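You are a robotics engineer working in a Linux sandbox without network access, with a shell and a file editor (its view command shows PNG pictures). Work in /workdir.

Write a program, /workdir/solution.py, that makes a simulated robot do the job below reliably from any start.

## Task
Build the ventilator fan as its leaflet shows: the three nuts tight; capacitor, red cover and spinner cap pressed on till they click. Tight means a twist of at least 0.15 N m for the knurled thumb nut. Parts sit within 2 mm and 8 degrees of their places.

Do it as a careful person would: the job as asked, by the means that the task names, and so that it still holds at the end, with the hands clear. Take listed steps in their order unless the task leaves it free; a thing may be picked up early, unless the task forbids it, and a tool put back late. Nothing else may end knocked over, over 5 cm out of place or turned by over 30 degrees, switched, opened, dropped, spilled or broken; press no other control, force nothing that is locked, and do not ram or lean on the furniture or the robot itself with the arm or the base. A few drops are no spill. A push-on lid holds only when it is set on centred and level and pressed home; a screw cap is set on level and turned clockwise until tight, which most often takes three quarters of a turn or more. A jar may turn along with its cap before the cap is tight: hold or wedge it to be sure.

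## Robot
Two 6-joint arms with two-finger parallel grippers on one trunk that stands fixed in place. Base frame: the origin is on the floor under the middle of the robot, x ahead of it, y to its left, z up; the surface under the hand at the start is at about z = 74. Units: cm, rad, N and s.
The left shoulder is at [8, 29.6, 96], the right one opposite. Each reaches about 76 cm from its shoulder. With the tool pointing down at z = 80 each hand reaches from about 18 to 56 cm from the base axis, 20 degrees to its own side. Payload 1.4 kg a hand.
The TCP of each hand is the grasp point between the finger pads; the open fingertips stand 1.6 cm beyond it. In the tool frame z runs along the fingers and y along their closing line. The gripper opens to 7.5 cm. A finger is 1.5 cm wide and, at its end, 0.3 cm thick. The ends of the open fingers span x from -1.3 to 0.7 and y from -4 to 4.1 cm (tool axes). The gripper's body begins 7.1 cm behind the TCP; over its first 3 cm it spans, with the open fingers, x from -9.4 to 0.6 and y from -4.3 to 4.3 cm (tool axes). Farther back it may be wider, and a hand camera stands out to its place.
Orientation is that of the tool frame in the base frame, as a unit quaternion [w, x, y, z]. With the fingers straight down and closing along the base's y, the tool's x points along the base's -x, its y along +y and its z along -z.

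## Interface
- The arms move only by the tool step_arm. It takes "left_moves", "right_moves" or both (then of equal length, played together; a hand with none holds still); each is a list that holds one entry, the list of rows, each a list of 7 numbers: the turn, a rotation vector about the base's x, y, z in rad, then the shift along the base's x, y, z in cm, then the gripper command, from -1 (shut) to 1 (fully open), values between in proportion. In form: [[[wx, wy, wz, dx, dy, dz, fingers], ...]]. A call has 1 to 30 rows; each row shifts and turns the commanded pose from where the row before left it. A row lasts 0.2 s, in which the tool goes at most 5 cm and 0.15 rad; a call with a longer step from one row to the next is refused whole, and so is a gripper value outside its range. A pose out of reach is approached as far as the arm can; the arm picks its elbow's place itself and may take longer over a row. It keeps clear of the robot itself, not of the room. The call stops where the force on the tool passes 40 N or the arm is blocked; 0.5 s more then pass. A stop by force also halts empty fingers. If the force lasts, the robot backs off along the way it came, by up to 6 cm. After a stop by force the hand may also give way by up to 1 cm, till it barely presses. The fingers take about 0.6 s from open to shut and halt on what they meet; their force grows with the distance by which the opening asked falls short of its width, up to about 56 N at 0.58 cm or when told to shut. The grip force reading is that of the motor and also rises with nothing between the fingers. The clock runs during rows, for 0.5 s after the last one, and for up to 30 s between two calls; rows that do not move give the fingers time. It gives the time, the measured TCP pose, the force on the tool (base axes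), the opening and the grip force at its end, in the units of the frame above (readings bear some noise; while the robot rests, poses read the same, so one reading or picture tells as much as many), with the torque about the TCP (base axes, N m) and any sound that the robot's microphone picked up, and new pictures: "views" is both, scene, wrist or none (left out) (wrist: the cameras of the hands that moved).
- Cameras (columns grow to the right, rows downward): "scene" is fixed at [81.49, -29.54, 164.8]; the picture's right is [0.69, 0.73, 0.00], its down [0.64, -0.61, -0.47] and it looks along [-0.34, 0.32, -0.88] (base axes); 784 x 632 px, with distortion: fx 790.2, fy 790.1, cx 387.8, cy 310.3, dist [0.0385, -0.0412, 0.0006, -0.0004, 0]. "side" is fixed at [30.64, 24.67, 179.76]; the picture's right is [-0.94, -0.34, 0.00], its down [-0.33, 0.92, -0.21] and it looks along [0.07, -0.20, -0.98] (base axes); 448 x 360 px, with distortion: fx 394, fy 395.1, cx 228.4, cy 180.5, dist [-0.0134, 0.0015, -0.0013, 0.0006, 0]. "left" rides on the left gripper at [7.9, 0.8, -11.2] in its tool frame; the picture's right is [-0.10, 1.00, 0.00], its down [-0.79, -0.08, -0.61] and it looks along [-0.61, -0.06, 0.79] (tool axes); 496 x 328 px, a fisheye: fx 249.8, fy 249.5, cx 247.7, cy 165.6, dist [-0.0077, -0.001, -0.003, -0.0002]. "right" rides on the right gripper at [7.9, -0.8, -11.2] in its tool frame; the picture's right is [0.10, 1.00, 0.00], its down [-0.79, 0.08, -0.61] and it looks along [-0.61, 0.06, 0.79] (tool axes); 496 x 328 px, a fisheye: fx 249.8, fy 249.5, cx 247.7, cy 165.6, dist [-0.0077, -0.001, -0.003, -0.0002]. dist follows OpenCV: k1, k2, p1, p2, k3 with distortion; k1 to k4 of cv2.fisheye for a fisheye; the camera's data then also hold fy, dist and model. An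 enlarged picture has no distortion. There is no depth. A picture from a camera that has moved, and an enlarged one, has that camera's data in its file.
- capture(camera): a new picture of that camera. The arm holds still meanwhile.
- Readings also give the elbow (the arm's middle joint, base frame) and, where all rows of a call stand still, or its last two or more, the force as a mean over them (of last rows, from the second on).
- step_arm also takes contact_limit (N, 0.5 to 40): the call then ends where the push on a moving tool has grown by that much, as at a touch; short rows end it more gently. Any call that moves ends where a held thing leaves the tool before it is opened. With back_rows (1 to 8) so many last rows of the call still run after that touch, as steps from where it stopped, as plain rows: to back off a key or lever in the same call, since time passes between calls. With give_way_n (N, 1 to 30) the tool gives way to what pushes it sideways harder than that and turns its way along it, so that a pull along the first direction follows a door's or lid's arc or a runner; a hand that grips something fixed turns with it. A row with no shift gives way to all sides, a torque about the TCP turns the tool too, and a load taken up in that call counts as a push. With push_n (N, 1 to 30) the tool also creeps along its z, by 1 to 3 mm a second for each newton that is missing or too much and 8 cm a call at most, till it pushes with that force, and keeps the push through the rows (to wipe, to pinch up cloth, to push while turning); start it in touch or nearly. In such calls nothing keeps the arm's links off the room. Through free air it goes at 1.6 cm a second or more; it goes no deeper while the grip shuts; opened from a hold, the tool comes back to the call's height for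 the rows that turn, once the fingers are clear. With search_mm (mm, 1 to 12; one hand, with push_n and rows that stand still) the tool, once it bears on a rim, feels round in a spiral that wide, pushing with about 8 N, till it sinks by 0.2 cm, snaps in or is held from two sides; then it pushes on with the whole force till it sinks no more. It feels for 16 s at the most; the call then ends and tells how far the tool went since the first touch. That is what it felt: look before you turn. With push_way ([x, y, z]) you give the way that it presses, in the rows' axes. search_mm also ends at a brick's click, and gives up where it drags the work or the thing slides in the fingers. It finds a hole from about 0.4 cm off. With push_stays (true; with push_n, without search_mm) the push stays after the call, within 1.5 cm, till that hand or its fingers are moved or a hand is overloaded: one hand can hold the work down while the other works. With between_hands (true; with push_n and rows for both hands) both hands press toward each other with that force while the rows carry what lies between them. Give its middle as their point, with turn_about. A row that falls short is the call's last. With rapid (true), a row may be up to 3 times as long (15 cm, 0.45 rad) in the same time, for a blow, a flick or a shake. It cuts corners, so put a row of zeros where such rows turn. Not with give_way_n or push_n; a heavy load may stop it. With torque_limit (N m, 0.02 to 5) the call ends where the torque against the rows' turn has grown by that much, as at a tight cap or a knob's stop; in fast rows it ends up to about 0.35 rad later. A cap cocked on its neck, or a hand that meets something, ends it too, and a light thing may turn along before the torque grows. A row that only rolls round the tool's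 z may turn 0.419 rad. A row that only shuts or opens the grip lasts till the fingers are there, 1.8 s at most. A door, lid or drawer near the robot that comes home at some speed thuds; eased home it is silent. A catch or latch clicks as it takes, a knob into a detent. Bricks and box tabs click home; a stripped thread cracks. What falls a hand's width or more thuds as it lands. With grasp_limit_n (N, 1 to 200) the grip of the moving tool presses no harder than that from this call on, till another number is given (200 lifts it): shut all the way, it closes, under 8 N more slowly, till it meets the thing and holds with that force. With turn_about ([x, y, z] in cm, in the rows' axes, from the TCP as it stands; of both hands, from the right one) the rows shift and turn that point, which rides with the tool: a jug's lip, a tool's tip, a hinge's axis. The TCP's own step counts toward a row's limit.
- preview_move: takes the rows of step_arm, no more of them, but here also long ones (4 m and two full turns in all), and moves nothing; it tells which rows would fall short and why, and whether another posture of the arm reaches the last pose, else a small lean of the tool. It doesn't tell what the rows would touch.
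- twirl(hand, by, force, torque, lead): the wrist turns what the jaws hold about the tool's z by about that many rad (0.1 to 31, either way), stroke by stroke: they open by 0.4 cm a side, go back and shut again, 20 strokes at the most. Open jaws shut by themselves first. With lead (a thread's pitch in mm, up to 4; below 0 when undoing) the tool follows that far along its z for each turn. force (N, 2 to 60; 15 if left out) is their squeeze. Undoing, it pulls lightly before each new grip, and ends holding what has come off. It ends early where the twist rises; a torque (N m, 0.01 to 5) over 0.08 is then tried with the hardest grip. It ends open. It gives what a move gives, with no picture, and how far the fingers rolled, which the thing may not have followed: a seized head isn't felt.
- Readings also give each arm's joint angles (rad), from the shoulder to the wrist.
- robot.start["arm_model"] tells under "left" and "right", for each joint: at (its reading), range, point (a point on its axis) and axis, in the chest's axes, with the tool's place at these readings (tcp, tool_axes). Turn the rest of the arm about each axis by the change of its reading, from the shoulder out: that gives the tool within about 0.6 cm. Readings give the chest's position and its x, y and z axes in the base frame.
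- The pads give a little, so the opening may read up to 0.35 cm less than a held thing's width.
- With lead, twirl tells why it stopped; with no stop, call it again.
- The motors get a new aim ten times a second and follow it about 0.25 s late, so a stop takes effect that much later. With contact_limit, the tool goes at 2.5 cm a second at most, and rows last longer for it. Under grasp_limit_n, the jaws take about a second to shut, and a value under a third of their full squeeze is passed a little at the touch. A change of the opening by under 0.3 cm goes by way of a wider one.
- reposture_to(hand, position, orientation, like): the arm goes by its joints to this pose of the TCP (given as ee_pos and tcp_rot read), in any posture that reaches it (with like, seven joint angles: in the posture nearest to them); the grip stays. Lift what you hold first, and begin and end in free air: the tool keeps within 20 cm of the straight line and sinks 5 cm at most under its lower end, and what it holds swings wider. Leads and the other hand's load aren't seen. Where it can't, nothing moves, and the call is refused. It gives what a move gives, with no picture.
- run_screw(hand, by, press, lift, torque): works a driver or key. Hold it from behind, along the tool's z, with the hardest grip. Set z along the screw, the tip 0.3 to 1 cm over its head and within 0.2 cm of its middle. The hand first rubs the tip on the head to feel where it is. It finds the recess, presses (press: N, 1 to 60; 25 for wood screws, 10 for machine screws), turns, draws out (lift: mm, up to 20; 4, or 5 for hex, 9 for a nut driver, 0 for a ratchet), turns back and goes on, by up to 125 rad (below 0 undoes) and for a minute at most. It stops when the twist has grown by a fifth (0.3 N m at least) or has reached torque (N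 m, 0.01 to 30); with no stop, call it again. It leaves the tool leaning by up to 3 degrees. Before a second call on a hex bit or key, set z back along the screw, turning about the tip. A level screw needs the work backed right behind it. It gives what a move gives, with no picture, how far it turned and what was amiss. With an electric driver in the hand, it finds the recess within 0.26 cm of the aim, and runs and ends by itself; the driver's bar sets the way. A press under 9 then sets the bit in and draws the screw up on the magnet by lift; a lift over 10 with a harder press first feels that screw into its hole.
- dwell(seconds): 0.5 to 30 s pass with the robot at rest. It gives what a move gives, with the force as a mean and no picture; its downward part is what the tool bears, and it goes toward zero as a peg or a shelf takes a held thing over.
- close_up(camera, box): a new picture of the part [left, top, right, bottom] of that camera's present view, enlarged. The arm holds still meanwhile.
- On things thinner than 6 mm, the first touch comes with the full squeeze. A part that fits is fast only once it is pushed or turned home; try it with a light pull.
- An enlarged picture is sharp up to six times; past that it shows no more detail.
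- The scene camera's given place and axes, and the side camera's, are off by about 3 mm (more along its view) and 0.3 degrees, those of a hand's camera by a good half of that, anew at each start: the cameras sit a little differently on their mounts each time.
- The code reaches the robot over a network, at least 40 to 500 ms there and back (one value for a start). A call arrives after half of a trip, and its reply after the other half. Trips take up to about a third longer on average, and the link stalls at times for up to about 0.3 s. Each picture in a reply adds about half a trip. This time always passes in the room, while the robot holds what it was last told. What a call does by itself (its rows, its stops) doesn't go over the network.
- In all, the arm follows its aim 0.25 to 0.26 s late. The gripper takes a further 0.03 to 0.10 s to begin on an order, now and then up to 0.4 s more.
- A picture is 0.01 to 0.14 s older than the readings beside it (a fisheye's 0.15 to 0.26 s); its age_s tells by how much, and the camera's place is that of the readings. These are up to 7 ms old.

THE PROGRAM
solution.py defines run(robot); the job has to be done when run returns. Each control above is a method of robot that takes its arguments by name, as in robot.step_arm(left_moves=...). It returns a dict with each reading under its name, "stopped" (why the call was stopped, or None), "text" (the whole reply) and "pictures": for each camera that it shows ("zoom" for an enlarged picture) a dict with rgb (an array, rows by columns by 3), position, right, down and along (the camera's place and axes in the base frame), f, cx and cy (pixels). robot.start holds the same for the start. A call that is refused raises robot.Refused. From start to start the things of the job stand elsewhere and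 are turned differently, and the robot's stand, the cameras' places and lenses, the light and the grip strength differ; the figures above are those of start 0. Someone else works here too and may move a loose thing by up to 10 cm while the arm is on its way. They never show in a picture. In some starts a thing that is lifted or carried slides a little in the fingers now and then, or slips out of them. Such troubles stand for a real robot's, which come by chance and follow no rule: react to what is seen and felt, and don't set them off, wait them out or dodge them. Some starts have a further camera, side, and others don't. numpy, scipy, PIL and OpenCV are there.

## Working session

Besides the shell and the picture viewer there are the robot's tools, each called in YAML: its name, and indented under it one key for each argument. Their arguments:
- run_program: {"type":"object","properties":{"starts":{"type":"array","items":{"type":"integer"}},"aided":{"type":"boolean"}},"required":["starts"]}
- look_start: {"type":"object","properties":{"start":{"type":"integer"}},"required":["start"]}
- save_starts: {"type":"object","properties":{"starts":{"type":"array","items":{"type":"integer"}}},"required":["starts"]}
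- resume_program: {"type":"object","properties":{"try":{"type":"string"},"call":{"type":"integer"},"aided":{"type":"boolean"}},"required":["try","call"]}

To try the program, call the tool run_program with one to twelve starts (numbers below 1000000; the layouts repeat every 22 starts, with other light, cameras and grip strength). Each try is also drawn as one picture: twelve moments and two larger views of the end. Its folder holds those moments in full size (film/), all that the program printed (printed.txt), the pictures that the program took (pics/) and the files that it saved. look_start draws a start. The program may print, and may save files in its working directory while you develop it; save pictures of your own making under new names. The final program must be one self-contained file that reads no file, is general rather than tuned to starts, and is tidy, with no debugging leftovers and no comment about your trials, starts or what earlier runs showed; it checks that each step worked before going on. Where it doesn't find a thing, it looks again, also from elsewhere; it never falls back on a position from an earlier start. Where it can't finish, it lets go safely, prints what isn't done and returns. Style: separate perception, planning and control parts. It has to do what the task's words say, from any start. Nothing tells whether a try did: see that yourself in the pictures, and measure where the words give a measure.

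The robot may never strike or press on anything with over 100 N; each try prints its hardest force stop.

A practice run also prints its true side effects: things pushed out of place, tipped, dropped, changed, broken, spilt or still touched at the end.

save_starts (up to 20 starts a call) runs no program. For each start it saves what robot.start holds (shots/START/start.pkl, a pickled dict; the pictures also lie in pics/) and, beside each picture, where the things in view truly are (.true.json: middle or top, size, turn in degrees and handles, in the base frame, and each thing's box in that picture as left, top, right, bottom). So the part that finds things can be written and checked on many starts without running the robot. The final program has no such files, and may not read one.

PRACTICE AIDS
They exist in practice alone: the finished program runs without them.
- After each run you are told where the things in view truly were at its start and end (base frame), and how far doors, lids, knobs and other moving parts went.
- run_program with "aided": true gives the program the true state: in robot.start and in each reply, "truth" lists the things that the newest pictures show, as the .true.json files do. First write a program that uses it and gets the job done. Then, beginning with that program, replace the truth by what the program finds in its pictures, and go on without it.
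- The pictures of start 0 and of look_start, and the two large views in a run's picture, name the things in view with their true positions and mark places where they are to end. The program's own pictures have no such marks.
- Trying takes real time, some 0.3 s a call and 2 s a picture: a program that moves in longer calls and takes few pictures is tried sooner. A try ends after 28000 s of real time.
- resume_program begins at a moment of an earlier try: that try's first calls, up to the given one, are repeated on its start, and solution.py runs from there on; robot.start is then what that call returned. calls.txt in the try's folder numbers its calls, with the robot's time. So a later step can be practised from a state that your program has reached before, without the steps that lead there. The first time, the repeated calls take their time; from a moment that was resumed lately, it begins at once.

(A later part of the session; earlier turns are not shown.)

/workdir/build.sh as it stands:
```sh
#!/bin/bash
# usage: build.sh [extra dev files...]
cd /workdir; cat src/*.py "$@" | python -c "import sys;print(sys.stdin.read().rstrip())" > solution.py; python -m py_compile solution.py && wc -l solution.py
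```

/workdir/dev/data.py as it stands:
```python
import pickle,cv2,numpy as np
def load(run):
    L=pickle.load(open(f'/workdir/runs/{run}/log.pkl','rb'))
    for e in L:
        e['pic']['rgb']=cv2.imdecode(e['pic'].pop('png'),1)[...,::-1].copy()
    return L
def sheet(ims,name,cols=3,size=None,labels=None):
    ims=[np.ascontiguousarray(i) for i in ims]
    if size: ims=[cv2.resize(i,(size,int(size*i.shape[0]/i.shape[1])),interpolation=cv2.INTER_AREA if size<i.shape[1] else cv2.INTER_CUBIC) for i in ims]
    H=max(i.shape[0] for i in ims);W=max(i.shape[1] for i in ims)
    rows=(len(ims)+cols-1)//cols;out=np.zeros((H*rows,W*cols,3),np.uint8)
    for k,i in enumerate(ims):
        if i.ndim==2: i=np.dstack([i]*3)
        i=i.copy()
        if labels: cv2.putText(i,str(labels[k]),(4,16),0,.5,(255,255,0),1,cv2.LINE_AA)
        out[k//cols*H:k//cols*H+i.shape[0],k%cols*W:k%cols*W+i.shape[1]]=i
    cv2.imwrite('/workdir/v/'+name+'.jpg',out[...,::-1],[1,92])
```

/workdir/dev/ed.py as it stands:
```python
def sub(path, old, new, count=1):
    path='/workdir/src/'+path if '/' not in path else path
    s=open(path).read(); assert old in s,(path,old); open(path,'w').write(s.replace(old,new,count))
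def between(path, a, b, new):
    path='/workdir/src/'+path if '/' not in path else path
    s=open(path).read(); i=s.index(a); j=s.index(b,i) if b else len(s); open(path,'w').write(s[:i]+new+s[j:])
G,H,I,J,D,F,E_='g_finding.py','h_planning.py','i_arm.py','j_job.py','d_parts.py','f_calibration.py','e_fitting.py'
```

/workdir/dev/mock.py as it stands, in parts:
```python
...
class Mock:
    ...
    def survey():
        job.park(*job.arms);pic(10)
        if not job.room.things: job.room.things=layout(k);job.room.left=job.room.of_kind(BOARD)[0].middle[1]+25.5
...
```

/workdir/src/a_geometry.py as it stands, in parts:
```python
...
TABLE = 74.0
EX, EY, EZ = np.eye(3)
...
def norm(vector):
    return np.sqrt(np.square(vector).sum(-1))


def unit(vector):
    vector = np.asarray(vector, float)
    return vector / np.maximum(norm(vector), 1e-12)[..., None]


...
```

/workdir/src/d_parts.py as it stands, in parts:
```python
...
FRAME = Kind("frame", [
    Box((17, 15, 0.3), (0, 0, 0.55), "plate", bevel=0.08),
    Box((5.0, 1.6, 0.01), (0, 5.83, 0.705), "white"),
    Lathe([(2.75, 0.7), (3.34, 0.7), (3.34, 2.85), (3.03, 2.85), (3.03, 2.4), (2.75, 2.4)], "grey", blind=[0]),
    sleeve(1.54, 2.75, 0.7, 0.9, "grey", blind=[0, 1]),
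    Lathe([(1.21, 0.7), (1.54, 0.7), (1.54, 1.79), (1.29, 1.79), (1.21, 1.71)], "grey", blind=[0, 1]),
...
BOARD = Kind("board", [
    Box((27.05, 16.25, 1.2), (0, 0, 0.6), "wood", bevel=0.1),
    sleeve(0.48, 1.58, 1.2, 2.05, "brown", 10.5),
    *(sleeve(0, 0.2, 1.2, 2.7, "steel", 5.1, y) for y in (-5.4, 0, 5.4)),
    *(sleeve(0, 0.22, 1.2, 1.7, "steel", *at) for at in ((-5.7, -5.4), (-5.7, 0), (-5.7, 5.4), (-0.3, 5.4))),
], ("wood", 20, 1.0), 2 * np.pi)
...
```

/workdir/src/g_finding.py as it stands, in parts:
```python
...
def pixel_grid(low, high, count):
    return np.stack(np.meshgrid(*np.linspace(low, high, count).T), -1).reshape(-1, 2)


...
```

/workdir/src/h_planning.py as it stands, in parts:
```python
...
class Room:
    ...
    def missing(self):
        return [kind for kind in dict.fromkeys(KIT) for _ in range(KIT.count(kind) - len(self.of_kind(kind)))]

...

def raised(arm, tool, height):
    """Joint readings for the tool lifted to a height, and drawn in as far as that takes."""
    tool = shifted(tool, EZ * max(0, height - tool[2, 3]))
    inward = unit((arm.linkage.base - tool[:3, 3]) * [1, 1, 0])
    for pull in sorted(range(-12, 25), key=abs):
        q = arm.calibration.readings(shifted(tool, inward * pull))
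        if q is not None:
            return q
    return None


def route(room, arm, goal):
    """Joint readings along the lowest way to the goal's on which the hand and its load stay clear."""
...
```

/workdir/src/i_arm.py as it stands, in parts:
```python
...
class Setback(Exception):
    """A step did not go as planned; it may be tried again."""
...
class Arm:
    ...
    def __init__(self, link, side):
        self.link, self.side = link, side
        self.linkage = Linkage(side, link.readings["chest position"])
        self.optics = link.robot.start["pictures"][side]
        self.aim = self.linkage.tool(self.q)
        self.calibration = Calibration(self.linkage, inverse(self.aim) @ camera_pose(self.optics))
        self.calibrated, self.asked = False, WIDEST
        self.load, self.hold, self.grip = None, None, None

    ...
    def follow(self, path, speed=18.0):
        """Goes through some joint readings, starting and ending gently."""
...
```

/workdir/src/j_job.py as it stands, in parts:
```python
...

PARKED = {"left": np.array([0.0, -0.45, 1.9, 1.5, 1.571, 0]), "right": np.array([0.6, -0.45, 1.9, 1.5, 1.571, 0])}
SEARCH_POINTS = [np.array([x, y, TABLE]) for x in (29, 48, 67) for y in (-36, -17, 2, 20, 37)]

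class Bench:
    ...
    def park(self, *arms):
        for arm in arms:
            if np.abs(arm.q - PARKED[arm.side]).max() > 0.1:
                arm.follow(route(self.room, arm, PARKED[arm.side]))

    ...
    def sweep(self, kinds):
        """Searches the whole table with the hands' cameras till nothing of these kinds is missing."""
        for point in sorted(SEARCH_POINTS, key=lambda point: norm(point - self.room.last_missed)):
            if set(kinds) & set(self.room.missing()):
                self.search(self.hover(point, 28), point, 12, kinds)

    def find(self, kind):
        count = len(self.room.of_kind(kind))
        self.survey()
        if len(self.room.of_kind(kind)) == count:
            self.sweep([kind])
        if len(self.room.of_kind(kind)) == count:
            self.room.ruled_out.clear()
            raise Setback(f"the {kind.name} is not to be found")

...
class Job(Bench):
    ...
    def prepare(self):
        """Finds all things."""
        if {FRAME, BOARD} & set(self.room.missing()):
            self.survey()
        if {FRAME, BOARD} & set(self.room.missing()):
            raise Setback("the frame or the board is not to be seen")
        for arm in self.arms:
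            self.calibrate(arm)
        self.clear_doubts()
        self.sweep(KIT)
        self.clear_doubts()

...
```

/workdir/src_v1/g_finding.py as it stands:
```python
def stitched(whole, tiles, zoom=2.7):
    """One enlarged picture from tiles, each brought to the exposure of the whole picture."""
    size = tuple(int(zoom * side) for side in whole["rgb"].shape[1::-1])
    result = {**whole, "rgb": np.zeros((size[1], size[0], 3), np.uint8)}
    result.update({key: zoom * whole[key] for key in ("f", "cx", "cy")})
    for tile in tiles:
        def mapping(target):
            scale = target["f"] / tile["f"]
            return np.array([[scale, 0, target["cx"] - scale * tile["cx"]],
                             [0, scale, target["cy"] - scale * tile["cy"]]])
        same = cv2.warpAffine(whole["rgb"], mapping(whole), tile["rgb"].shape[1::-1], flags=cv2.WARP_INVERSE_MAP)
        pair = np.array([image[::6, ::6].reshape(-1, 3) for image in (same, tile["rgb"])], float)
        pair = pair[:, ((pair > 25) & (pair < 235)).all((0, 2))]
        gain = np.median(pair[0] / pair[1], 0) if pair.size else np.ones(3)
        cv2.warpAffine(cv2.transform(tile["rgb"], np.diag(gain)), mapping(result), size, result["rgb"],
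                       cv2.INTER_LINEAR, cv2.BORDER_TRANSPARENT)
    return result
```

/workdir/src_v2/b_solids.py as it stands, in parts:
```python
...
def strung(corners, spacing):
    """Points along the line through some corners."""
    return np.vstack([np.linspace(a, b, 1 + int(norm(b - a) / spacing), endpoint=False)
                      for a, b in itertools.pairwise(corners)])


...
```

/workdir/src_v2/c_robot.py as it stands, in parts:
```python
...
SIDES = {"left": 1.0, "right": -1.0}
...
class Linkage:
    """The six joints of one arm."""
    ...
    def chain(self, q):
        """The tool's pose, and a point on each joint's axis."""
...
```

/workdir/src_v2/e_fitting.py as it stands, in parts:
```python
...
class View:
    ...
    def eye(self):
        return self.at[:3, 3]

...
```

```bash
cd /workdir && export OPENBLAS_NUM_THREADS=1 && grep -n "def " src/a_geometry.py && grep -n -A8 "def strung" src/a_geometry.py && python - <<'E'
exec(open('dev/ed.py').read())
sub(H,'''def raised(arm''','''def parking(linkage, eye):
    """The folded posture in which an arm hides least of the table from the scene camera's eye."""
    rays = unit(pixel_grid([22, -42], [72, 42], 24) @ [EX, EY] + TABLE * EZ - eye)

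    def hidden(q):
        tool, joints = linkage.chain(q)
        limbs = strung(np.vstack([joints, tool[:3, 3]]), 3) - eye
        return (norm(np.cross(limbs[:, None], rays)).min(0) < 7).mean()

    swivels = [0.0, 0.5] if linkage.sign > 0 else [0.5, 0.0, -0.6, -1.2]
    return min((np.array([swivel, -0.45, 1.9, 1.5, np.pi / 2, 0]) for swivel in swivels), key=hidden)


def raised(arm''')
sub(J,'''PARKED = {"left": np.array([0.0, -0.45, 1.9, 1.5, 1.571, 0]), "right": np.array([0.6, -0.45, 1.9, 1.5, 1.571, 0])}
''','')
sub(J,'''            if np.abs(arm.q - PARKED[arm.side]).max() > 0.1:
                arm.follow(route(self.room, arm, PARKED[arm.side]))''','''            if np.abs(arm.q - arm.parked).max() > 0.1:
                arm.follow(route(self.room, arm, arm.parked))''')
sub(I,'''        self.aim = self.linkage.tool(self.q)
        self.calibration =''','''        self.parked = parking(self.linkage, np.array(link.robot.start["pictures"]["scene"]["position"]))
        self.aim = self.linkage.tool(self.q)
        self.calibration =''')
sub(J,'''        if {FRAME, BOARD} & set(self.room.missing()):
            raise Setback("the frame or the board is not to be seen")
''','''        self.sweep([FRAME])
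        if {FRAME, BOARD} & set(self.room.missing()):
            raise Setback("the frame or the board is not to be seen")
''')
sub(J,'''            self.survey()
            if FRAME in self.room.missing():''','''            self.survey()
            self.sweep([FRAME])
            if FRAME in self.room.missing():''')
E
python - <<'E'
exec(open('/workdir/dev/lib.py').read())
for f in sorted(glob.glob('shots/*/pics/000_scene.json'))+sorted(glob.glob('runs/012*/pics/000_scene.json')):
    e=np.array(json.load(open(f))['position']);print(e.round(),[parking(Linkage(s,[0,0,96]),e)[0] for s in SIDES],end=' | ')
print(Linkage('right',[0,0,96]).chain(np.array([-1.2,-.45,1.9,1.5,1.57,0])))
E
cat dev/mock.py
```

```text
27:def rot(vector):
31:def rotvec(matrix):
39:def pose(turn=None, place=(0, 0, 0)):
47:def upright(x, y, z, yaw=0.0):
51:def inverse(at):
55:def carry(at, points):
59:def shifted(at, shift):
63:def turned(at, vector, about):
68:def nudged(at, offset):
73:def offset_between(start, end):
77:def spread_of(shifts, turns, axes=np.eye(3), pivot=np.zeros(3)):
83:def norm(vector):
87:def unit(vector):
92:def wrap(angle, period=2 * np.pi):
96:def yaw_of(at):
100:def degrees(first, last, step=5):
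104:def swing(start, end):
110:def angle_between(first, second):
exec(open('/workdir/dev/lib.py').read())
import traceback
KN={k.name:k for k in KIT+[LEAFLET]}
class Mock:
    class Refused(Exception): pass
    def __init__(s,k):
        s.start=pickle.load(open(f'/workdir/shots/{k}/start.pkl','rb'));s.t=0;s.calls=0;s.pics=0;s.worst=[]
        s.L={h:Linkage(h,s.start['chest position']) for h in SIDES};s.q={h:np.delete(s.start[h+'_joint angles'],2) for h in SIDES};s.cmd={h:s.L[h].tool(s.q[h]) for h in SIDES};s.w={h:7.5 for h in SIDES};s.job=None;s.want=0;s.stop=False;s.ctx=''
    def step_arm(s,**k):
        h='left' if 'left_moves' in k else 'right';rows=k[h+'_moves'][0];assert 1<=len(rows)<=30;m=3 if k.get('rapid') else 1;arm=[a for a in s.job.arms if a.side==h][0]
        stopped=None
        if 'torque_limit' in k and s.fitter.turns>6.8: rows=rows[:2];stopped='torque'
        for r in rows:
            r=np.array(r);assert norm(r[:3])<=.15*m+1e-9 and norm(r[3:6])<=5*m,(r,s.ctx)
            s.cmd[h]=nudged(s.cmd[h],np.r_[r[3:6],r[:3]]);q=s.L[h].joints(s.cmd[h])
            if q is None or limit_margin(q)<-.01: s.worst.append('LIMIT %s %s'%(s.ctx,q))
            if q is not None: s.q[h]=q
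            s.w[h]=(r[6]+1)/2*7.5 if r[6]>-1 else s.want-.1
            if s.travelling:
                c=min(hand_clearance(s.job.room,arm.calibration.tool(s.q[h]),min(s.w[h],7.5),s.job.room.without(arm.load)))
                if c<0: s.worst.append('HIT %s %.1f'%(s.ctx,c))
        s.t+=len(rows)*.2+.8;s.calls+=1
        return {'t':s.t,'stopped':stopped,'text':'heard: snap' if k.get('push_n',0)>10 else '',h+'_joint angles':np.insert(s.q[h],2,0),h+'_gripper_width':s.w[h],h+'_ee_pos':s.cmd[h][:3,3],h+'_mean force':np.zeros(3)}
    travelling=False
def layout(k):
    k=int(k)
    if os.path.exists(f'/workdir/dev/found{k}.pkl'): T=[Thing(KN[n],at) for n,at in pickle.load(open(f'/workdir/dev/found{k}.pkl','rb'))]
    return T
def simulate(k,verbose):
    R=Mock(k);job=Job(R);R.job=job;log=[];t0=time.process_time()
    def pic(n=1): R.pics+=n;R.t+=.6*n
    def look_at(arm,thing,least=0,again=False): pic();thing.error=.25;thing.rival=None;return True
    def survey():
        job.park(*job.arms);pic(10)
        if not job.room.things: job.room.things=layout(k);job.room.left=job.room.of_kind(BOARD)[0].middle[1]+25.5
    job.look_at=look_at;job.survey=survey;job.look_at_load=lambda arm:(job.in_view(arm),pic());job.sight=lambda arm,t,s:(pic(),Fit(t.at,.5,1,s))[1];job.sweep=lambda k:None
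    job.reconsider=lambda t:setattr(t,'doubtful',False)
    take=job.take
    def take2(e):
        R.ctx=e.thing.kind.name;aim=job.aim_at
        def aim2(e): r=aim(e);R.want=e.grip.width;return r
        job.aim_at=aim2
        try: take(e)
        finally: job.aim_at=aim
        log.append('%s%s%s'%({'Fitting':'','Errand':'UP:','Relaying':'RELAY:','Siting':'SITE:'}[type(e).__name__],e.thing.kind.name.split()[-1][:3],e.arm.side[0].upper())+('%d'%np.degrees(angle_between(e.grip.tool[:3,2],-EZ)) if e.grip.tool[2,2]>-.99 else '')+('(%.1f)'%e.cost if e.cost>3.5 else '')+(str(e.site[:2,3].round(0)) if isinstance(e,Siting) else ''))
    job.take=take2
    trav=job.travel
    def trav2(arm,tool):
        R.travelling=True
        try: trav(arm,tool)
        finally: R.travelling=False
    job.travel=trav2
    so=Fitter.screw_on
    def so2(f):
        R.fitter=f;c=R.calls;r=so(f);log.append('[%d]'%(R.calls-c));return r
    Fitter.screw_on=so2
    have=[t.kind for t in layout(k)];skip=[]
    for st in job.steps:
        if st.kind in have: have.remove(st.kind)
        else: skip.append(st)
    job.steps=[s for s in job.steps if s not in skip]
    if any(s.kind is ROTOR for s in skip): job.steps=[s for s in job.steps if not s.on_shaft]
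    undone=job.build();Fitter.screw_on=so
    print(k,'t%d calls %d pics %d cpu %d'%(R.t,R.calls,R.pics,time.process_time()-t0),'UNDONE %s'%undone[:1] if undone else '',' '.join(log),list(dict.fromkeys(w[:40] for w in R.worst))[:4] or '',flush=True)
if __name__=='__main__':
    for k in sys.argv[1:]:
        try: simulate(int(k),0)
        except Exception: print(k,traceback.format_exc()[-900:])Traceback (most recent call last):
  File "<stdin>", line 3, in <module>
NameError: name 'parking' is not defined. Did you mean: 'Warning'?
```

```bash
cd /workdir && export OPENBLAS_NUM_THREADS=1 && grep -n -A6 "def strung" src/*.py; python - <<'E'
exec(open('dev/ed.py').read())
sub(H,'''def raised(arm''','''def parking(linkage, eye):
    """The folded posture in which an arm hides least of the table from the scene camera's eye."""
    rays = unit(pixel_grid([22, -42], [72, 42], 24) @ [EX, EY] + TABLE * EZ - eye)

    def hidden(q):
        tool, joints = linkage.chain(q)
        limbs = strung(np.vstack([joints, tool[:3, 3]]), 3) - eye
        return (norm(np.cross(limbs[:, None], rays)).min(0) < 7).mean()

    swivels = [0.0, 0.5] if linkage.sign > 0 else [0.5, 0.0, -0.6, -1.2]
    return min((np.array([swivel, -0.45, 1.9, 1.5, np.pi / 2, 0]) for swivel in swivels), key=hidden)


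def raised(arm''')
sub(J,'''PARKED = {"left": np.array([0.0, -0.45, 1.9, 1.5, 1.571, 0]), "right": np.array([0.6, -0.45, 1.9, 1.5, 1.571, 0])}
''','')
sub(J,'''            if np.abs(arm.q - PARKED[arm.side]).max() > 0.1:
                arm.follow(route(self.room, arm, PARKED[arm.side]))''','''            if np.abs(arm.q - arm.parked).max() > 0.1:
                arm.follow(route(self.room, arm, arm.parked))''')
sub(I,'''        self.aim = self.linkage.tool(self.q)
        self.calibration =''','''        self.parked = parking(self.linkage, np.array(link.robot.start["pictures"]["scene"]["position"]))
        self.aim = self.linkage.tool(self.q)
        self.calibration =''')
sub(J,'''        if {FRAME, BOARD} & set(self.room.missing()):
            raise Setback("the frame or the board is not to be seen")
''','''        self.sweep([FRAME])
        if {FRAME, BOARD} & set(self.room.missing()):
            raise Setback("the frame or the board is not to be seen")
''')
sub(J,'''            self.survey()
            if FRAME in self.room.missing():''','''            self.survey()
            self.sweep([FRAME])
            if FRAME in self.room.missing():''')
E
python - <<'E'
exec(open('/workdir/dev/lib.py').read())
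for f in sorted(glob.glob('shots/*/pics/000_scene.json'))+sorted(glob.glob('runs/012*/pics/000_scene.json')):
    e=np.array(json.load(open(f))['position']);print(e.round(),[parking(Linkage(s,[0,0,96]),e)[0] for s in SIDES],end=' | ')
print(Linkage('right',[0,0,96]).chain(np.array([-1.2,-.45,1.9,1.5,1.57,0])))
E
```

```text
src/b_solids.py:5:def strung(corners, spacing):
src/b_solids.py-6-    """Points along the line through some corners."""
src/b_solids.py-7-    return np.vstack([np.linspace(a, b, 1 + int(norm(b - a) / spacing), endpoint=False)
src/b_solids.py-8-                      for a, b in itertools.pairwise(corners)])
src/b_solids.py-9-
src/b_solids.py-10-
src/b_solids.py-11-class Lathe:
[ 81. -30. 165.] [0.0, 0.5] | [  61. -107.  167.] [0.0, 0.5] | [ 53. -67. 141.] [0.0, 0.5] | [ 43. -65. 159.] [0.0, 0.5] | [ 81. -52. 148.] [0.0, 0.5] | [ 80. -52. 158.] [0.0, 0.5] | [ 57. -64. 155.] [0.0, 0.5] | [  -1. -105.  163.] [0.0, 0.5] | [ 67. -86. 182.] [0.0, 0.5] | [ 78. -95. 167.] [0.0, 0.5] | [ 31. -59. 164.] [0.0, -0.6] | [ 83.  28. 160.] [0.0, 0.5] | [ 20. -72. 146.] [0.0, -1.2] | [ 65. -60. 157.] [0.0, 0.5] | [ 78.  31. 165.] [0.0, 0.5] | [ 73. -63. 154.] [0.0, 0.5] | [ 80. -73. 135.] [0.0, 0.5] | [ 73. -59. 159.] [0.0, 0.5] | [  3. -79. 138.] [0.0, 0.5] | [ 32. -74. 142.] [0.0, 0.5] | [ 68. -67. 143.] [0.0, 0.5] | [ 68. -69. 149.] [0.0, 0.5] | [ 29. -56. 167.] [0.0, -1.2] | [ 16. -55. 164.] [0.0, -1.2] | [ 82.  28. 163.] [0.0, 0.5] | [ 27. -84. 140.] [0.0, -1.2] | [ 70. -68. 140.] [0.0, 0.5] | [ 51. -84. 135.] [0.0, 0.5] | [ 79. -57. 144.] [0.0, 0.5] | [ 71. -71. 145.] [0.0, 0.5] | [ 24. -78. 149.] [0.0, -1.2] | [ 30. -62. 161.] [0.0, -1.2] | (array([[ -0.36,   0.93,   0.07,  11.22],
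       [  0.91,   0.36,  -0.18, -43.39],
       [ -0.19,   0.  ,  -0.98, 104.25],
       [  0.  ,   0.  ,   0.  ,   1.  ]]), array([[  6.  , -30.  ,  96.  ],
       [  6.72, -31.86,  96.  ],
       [  2.56, -21.16, 119.77],
       [ 11.11, -43.16, 128.68],
       [ 11.63, -44.47, 121.42]]))
```

```bash
cd /workdir && export OPENBLAS_NUM_THREADS=1 && sed -i 's#^import traceback#import traceback\nif os.environ.get("TRACE"): exec(open("/workdir/dev/trace.py").read())#' dev/mock.py && mkdir -p /tmp/mk && cd /tmp/mk && TRACE=1 python /workdir/dev/mock.py 0 && grep -c . trace.txt && grep -E "error|no checkpoint" trace.txt | head -5; cd /workdir; ./build.sh dev/trace.py; for k in 110 114 115 117 118 119 121 122 123 125 128; do grep -E "close_in|held|lower|  h " runs/012_start$k/trace.txt | tail -5 | sed 's/^[0-9]* [0-9]* *//' | tr '\n' '|'; echo; done
```

```text
0 t1237 calls 518 pics 177 cpu 26  SITE:fraL[37.  0.] capL carR covR tubL tubL tubL beaL staR rotL34 spaL beaL(3.5) shiR nutL [48] nutL [48] UP:nutL40 nutL [55] colL UP:proR50 proR UP:capL29(4.6) capL 
894
40 111 no checkpoint AttributeError("Can't get local object 'simulate.<locals>.look_at'")
55 142 no checkpoint AttributeError("Can't get local object 'simulate.<locals>.look_at'")
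74 179 no checkpoint AttributeError("Can't get local object 'simulate.<locals>.look_at'")
92 215 no checkpoint AttributeError("Can't get local object 'simulate.<locals>.look_at'")
109 250 no checkpoint AttributeError("Can't get local object 'simulate.<locals>.look_at'")
2594 solution.py
close_in 3 [-0.03 -0.05  0.01] 0.1|held w2.35 [ 0.   -0.    0.02 -0.01  0.02  0.  ]|close_in 5 [-0.08  0.01 -0.01] 0.1|lower 0.85 -> True|h 0.94 F [1.8, -2.3, 2.5]|
close_in 4 [-0.01 -0.02 -0.  ] 0.1|held w2.36 [-0.17 -0.06  0.01 -0.    0.02  0.  ]|close_in 5 [ 0.   -0.17  0.21] 0.3|lower 0.85 -> True|h 1.05 F [1.4, -1.0, 2.2]|
close_in 3 [ 0.07  0.1  -0.03] 0.5|held w2.37 [-0.14 -0.03 -0.03 -0.    0.01 -0.01]|close_in 4 [ 0.12 -0.13  0.03] 0.5|lower 0.85 -> True|h 1.02 F [0.9, 0.0, 2.0]|
close_in 3 [0.2  0.02 0.15] 0.7|held w2.36 [-0.16 -0.06 -0.05  0.02  0.03  0.  ]|close_in 5 [ 0.    0.05 -0.01] 0.2|lower 0.85 -> True|h 0.87 F [0.2, 0.4, 3.2]|
close_in 4 [ 0.02 -0.06  0.07] 0.3|held w2.35 [-0.13 -0.15 -0.16  0.01  0.    0.  ]|close_in 5 [-0.01  0.1   0.03] 0.0|lower 0.85 -> True|h 0.89 F [0.9, 0.1, 2.0]|
close_in 4 [ 0.1  -0.02  0.05] 0.3|held w2.38 [-0.07 -0.03  0.02 -0.    0.02  0.  ]|close_in 4 [ 0.05  0.   -0.04] 0.2|lower 0.85 -> True|h 0.85 F [-1.2, 2.1, 2.6]|
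close_in 4 [0.04 0.03 0.04] 0.1|held w2.35 [-0.07  0.05 -0.04 -0.01 -0.   -0.  ]|close_in 4 [ 0.02 -0.01 -0.03] 0.2|lower 0.85 -> True|h 0.85 F [-0.3, 2.1, 1.8]|
close_in 4 [-0.02 -0.05 -0.05] 0.2|held w2.35 [-0.02  0.17 -0.13  0.   -0.   -0.  ]|close_in 6 [ 0.01  0.01 -0.04] 0.4|lower 0.85 -> True|h 1.03 F [-2.9, -2.3, 1.8]|
close_in 4 [-0.05  0.13 -0.09] 0.3|held w2.37 [ 0.08 -0.    0.06 -0.01  0.   -0.  ]|close_in 4 [-0.01  0.07 -0.07] 0.2|lower 0.85 -> True|h 0.82 F [0.5, -0.1, 1.3]|
close_in 3 [-0.09  0.01 -0.06] 0.3|held w2.35 [-0.03 -0.13  0.07  0.01  0.   -0.  ]|close_in 5 [ 0.01 -0.05  0.11] 0.2|lower 0.85 -> True|h 0.88 F [0.4, -0.7, 2.7]|
close_in 3 [ 0.01 -0.02 -0.03] 0.1|held w2.35 [-0.1  -0.05 -0.01  0.    0.    0.  ]|close_in 4 [-0.02  0.   -0.01] 0.7|lower 0.85 -> True|h 0.90 F [-0.2, -0.3, 2.4]|
```

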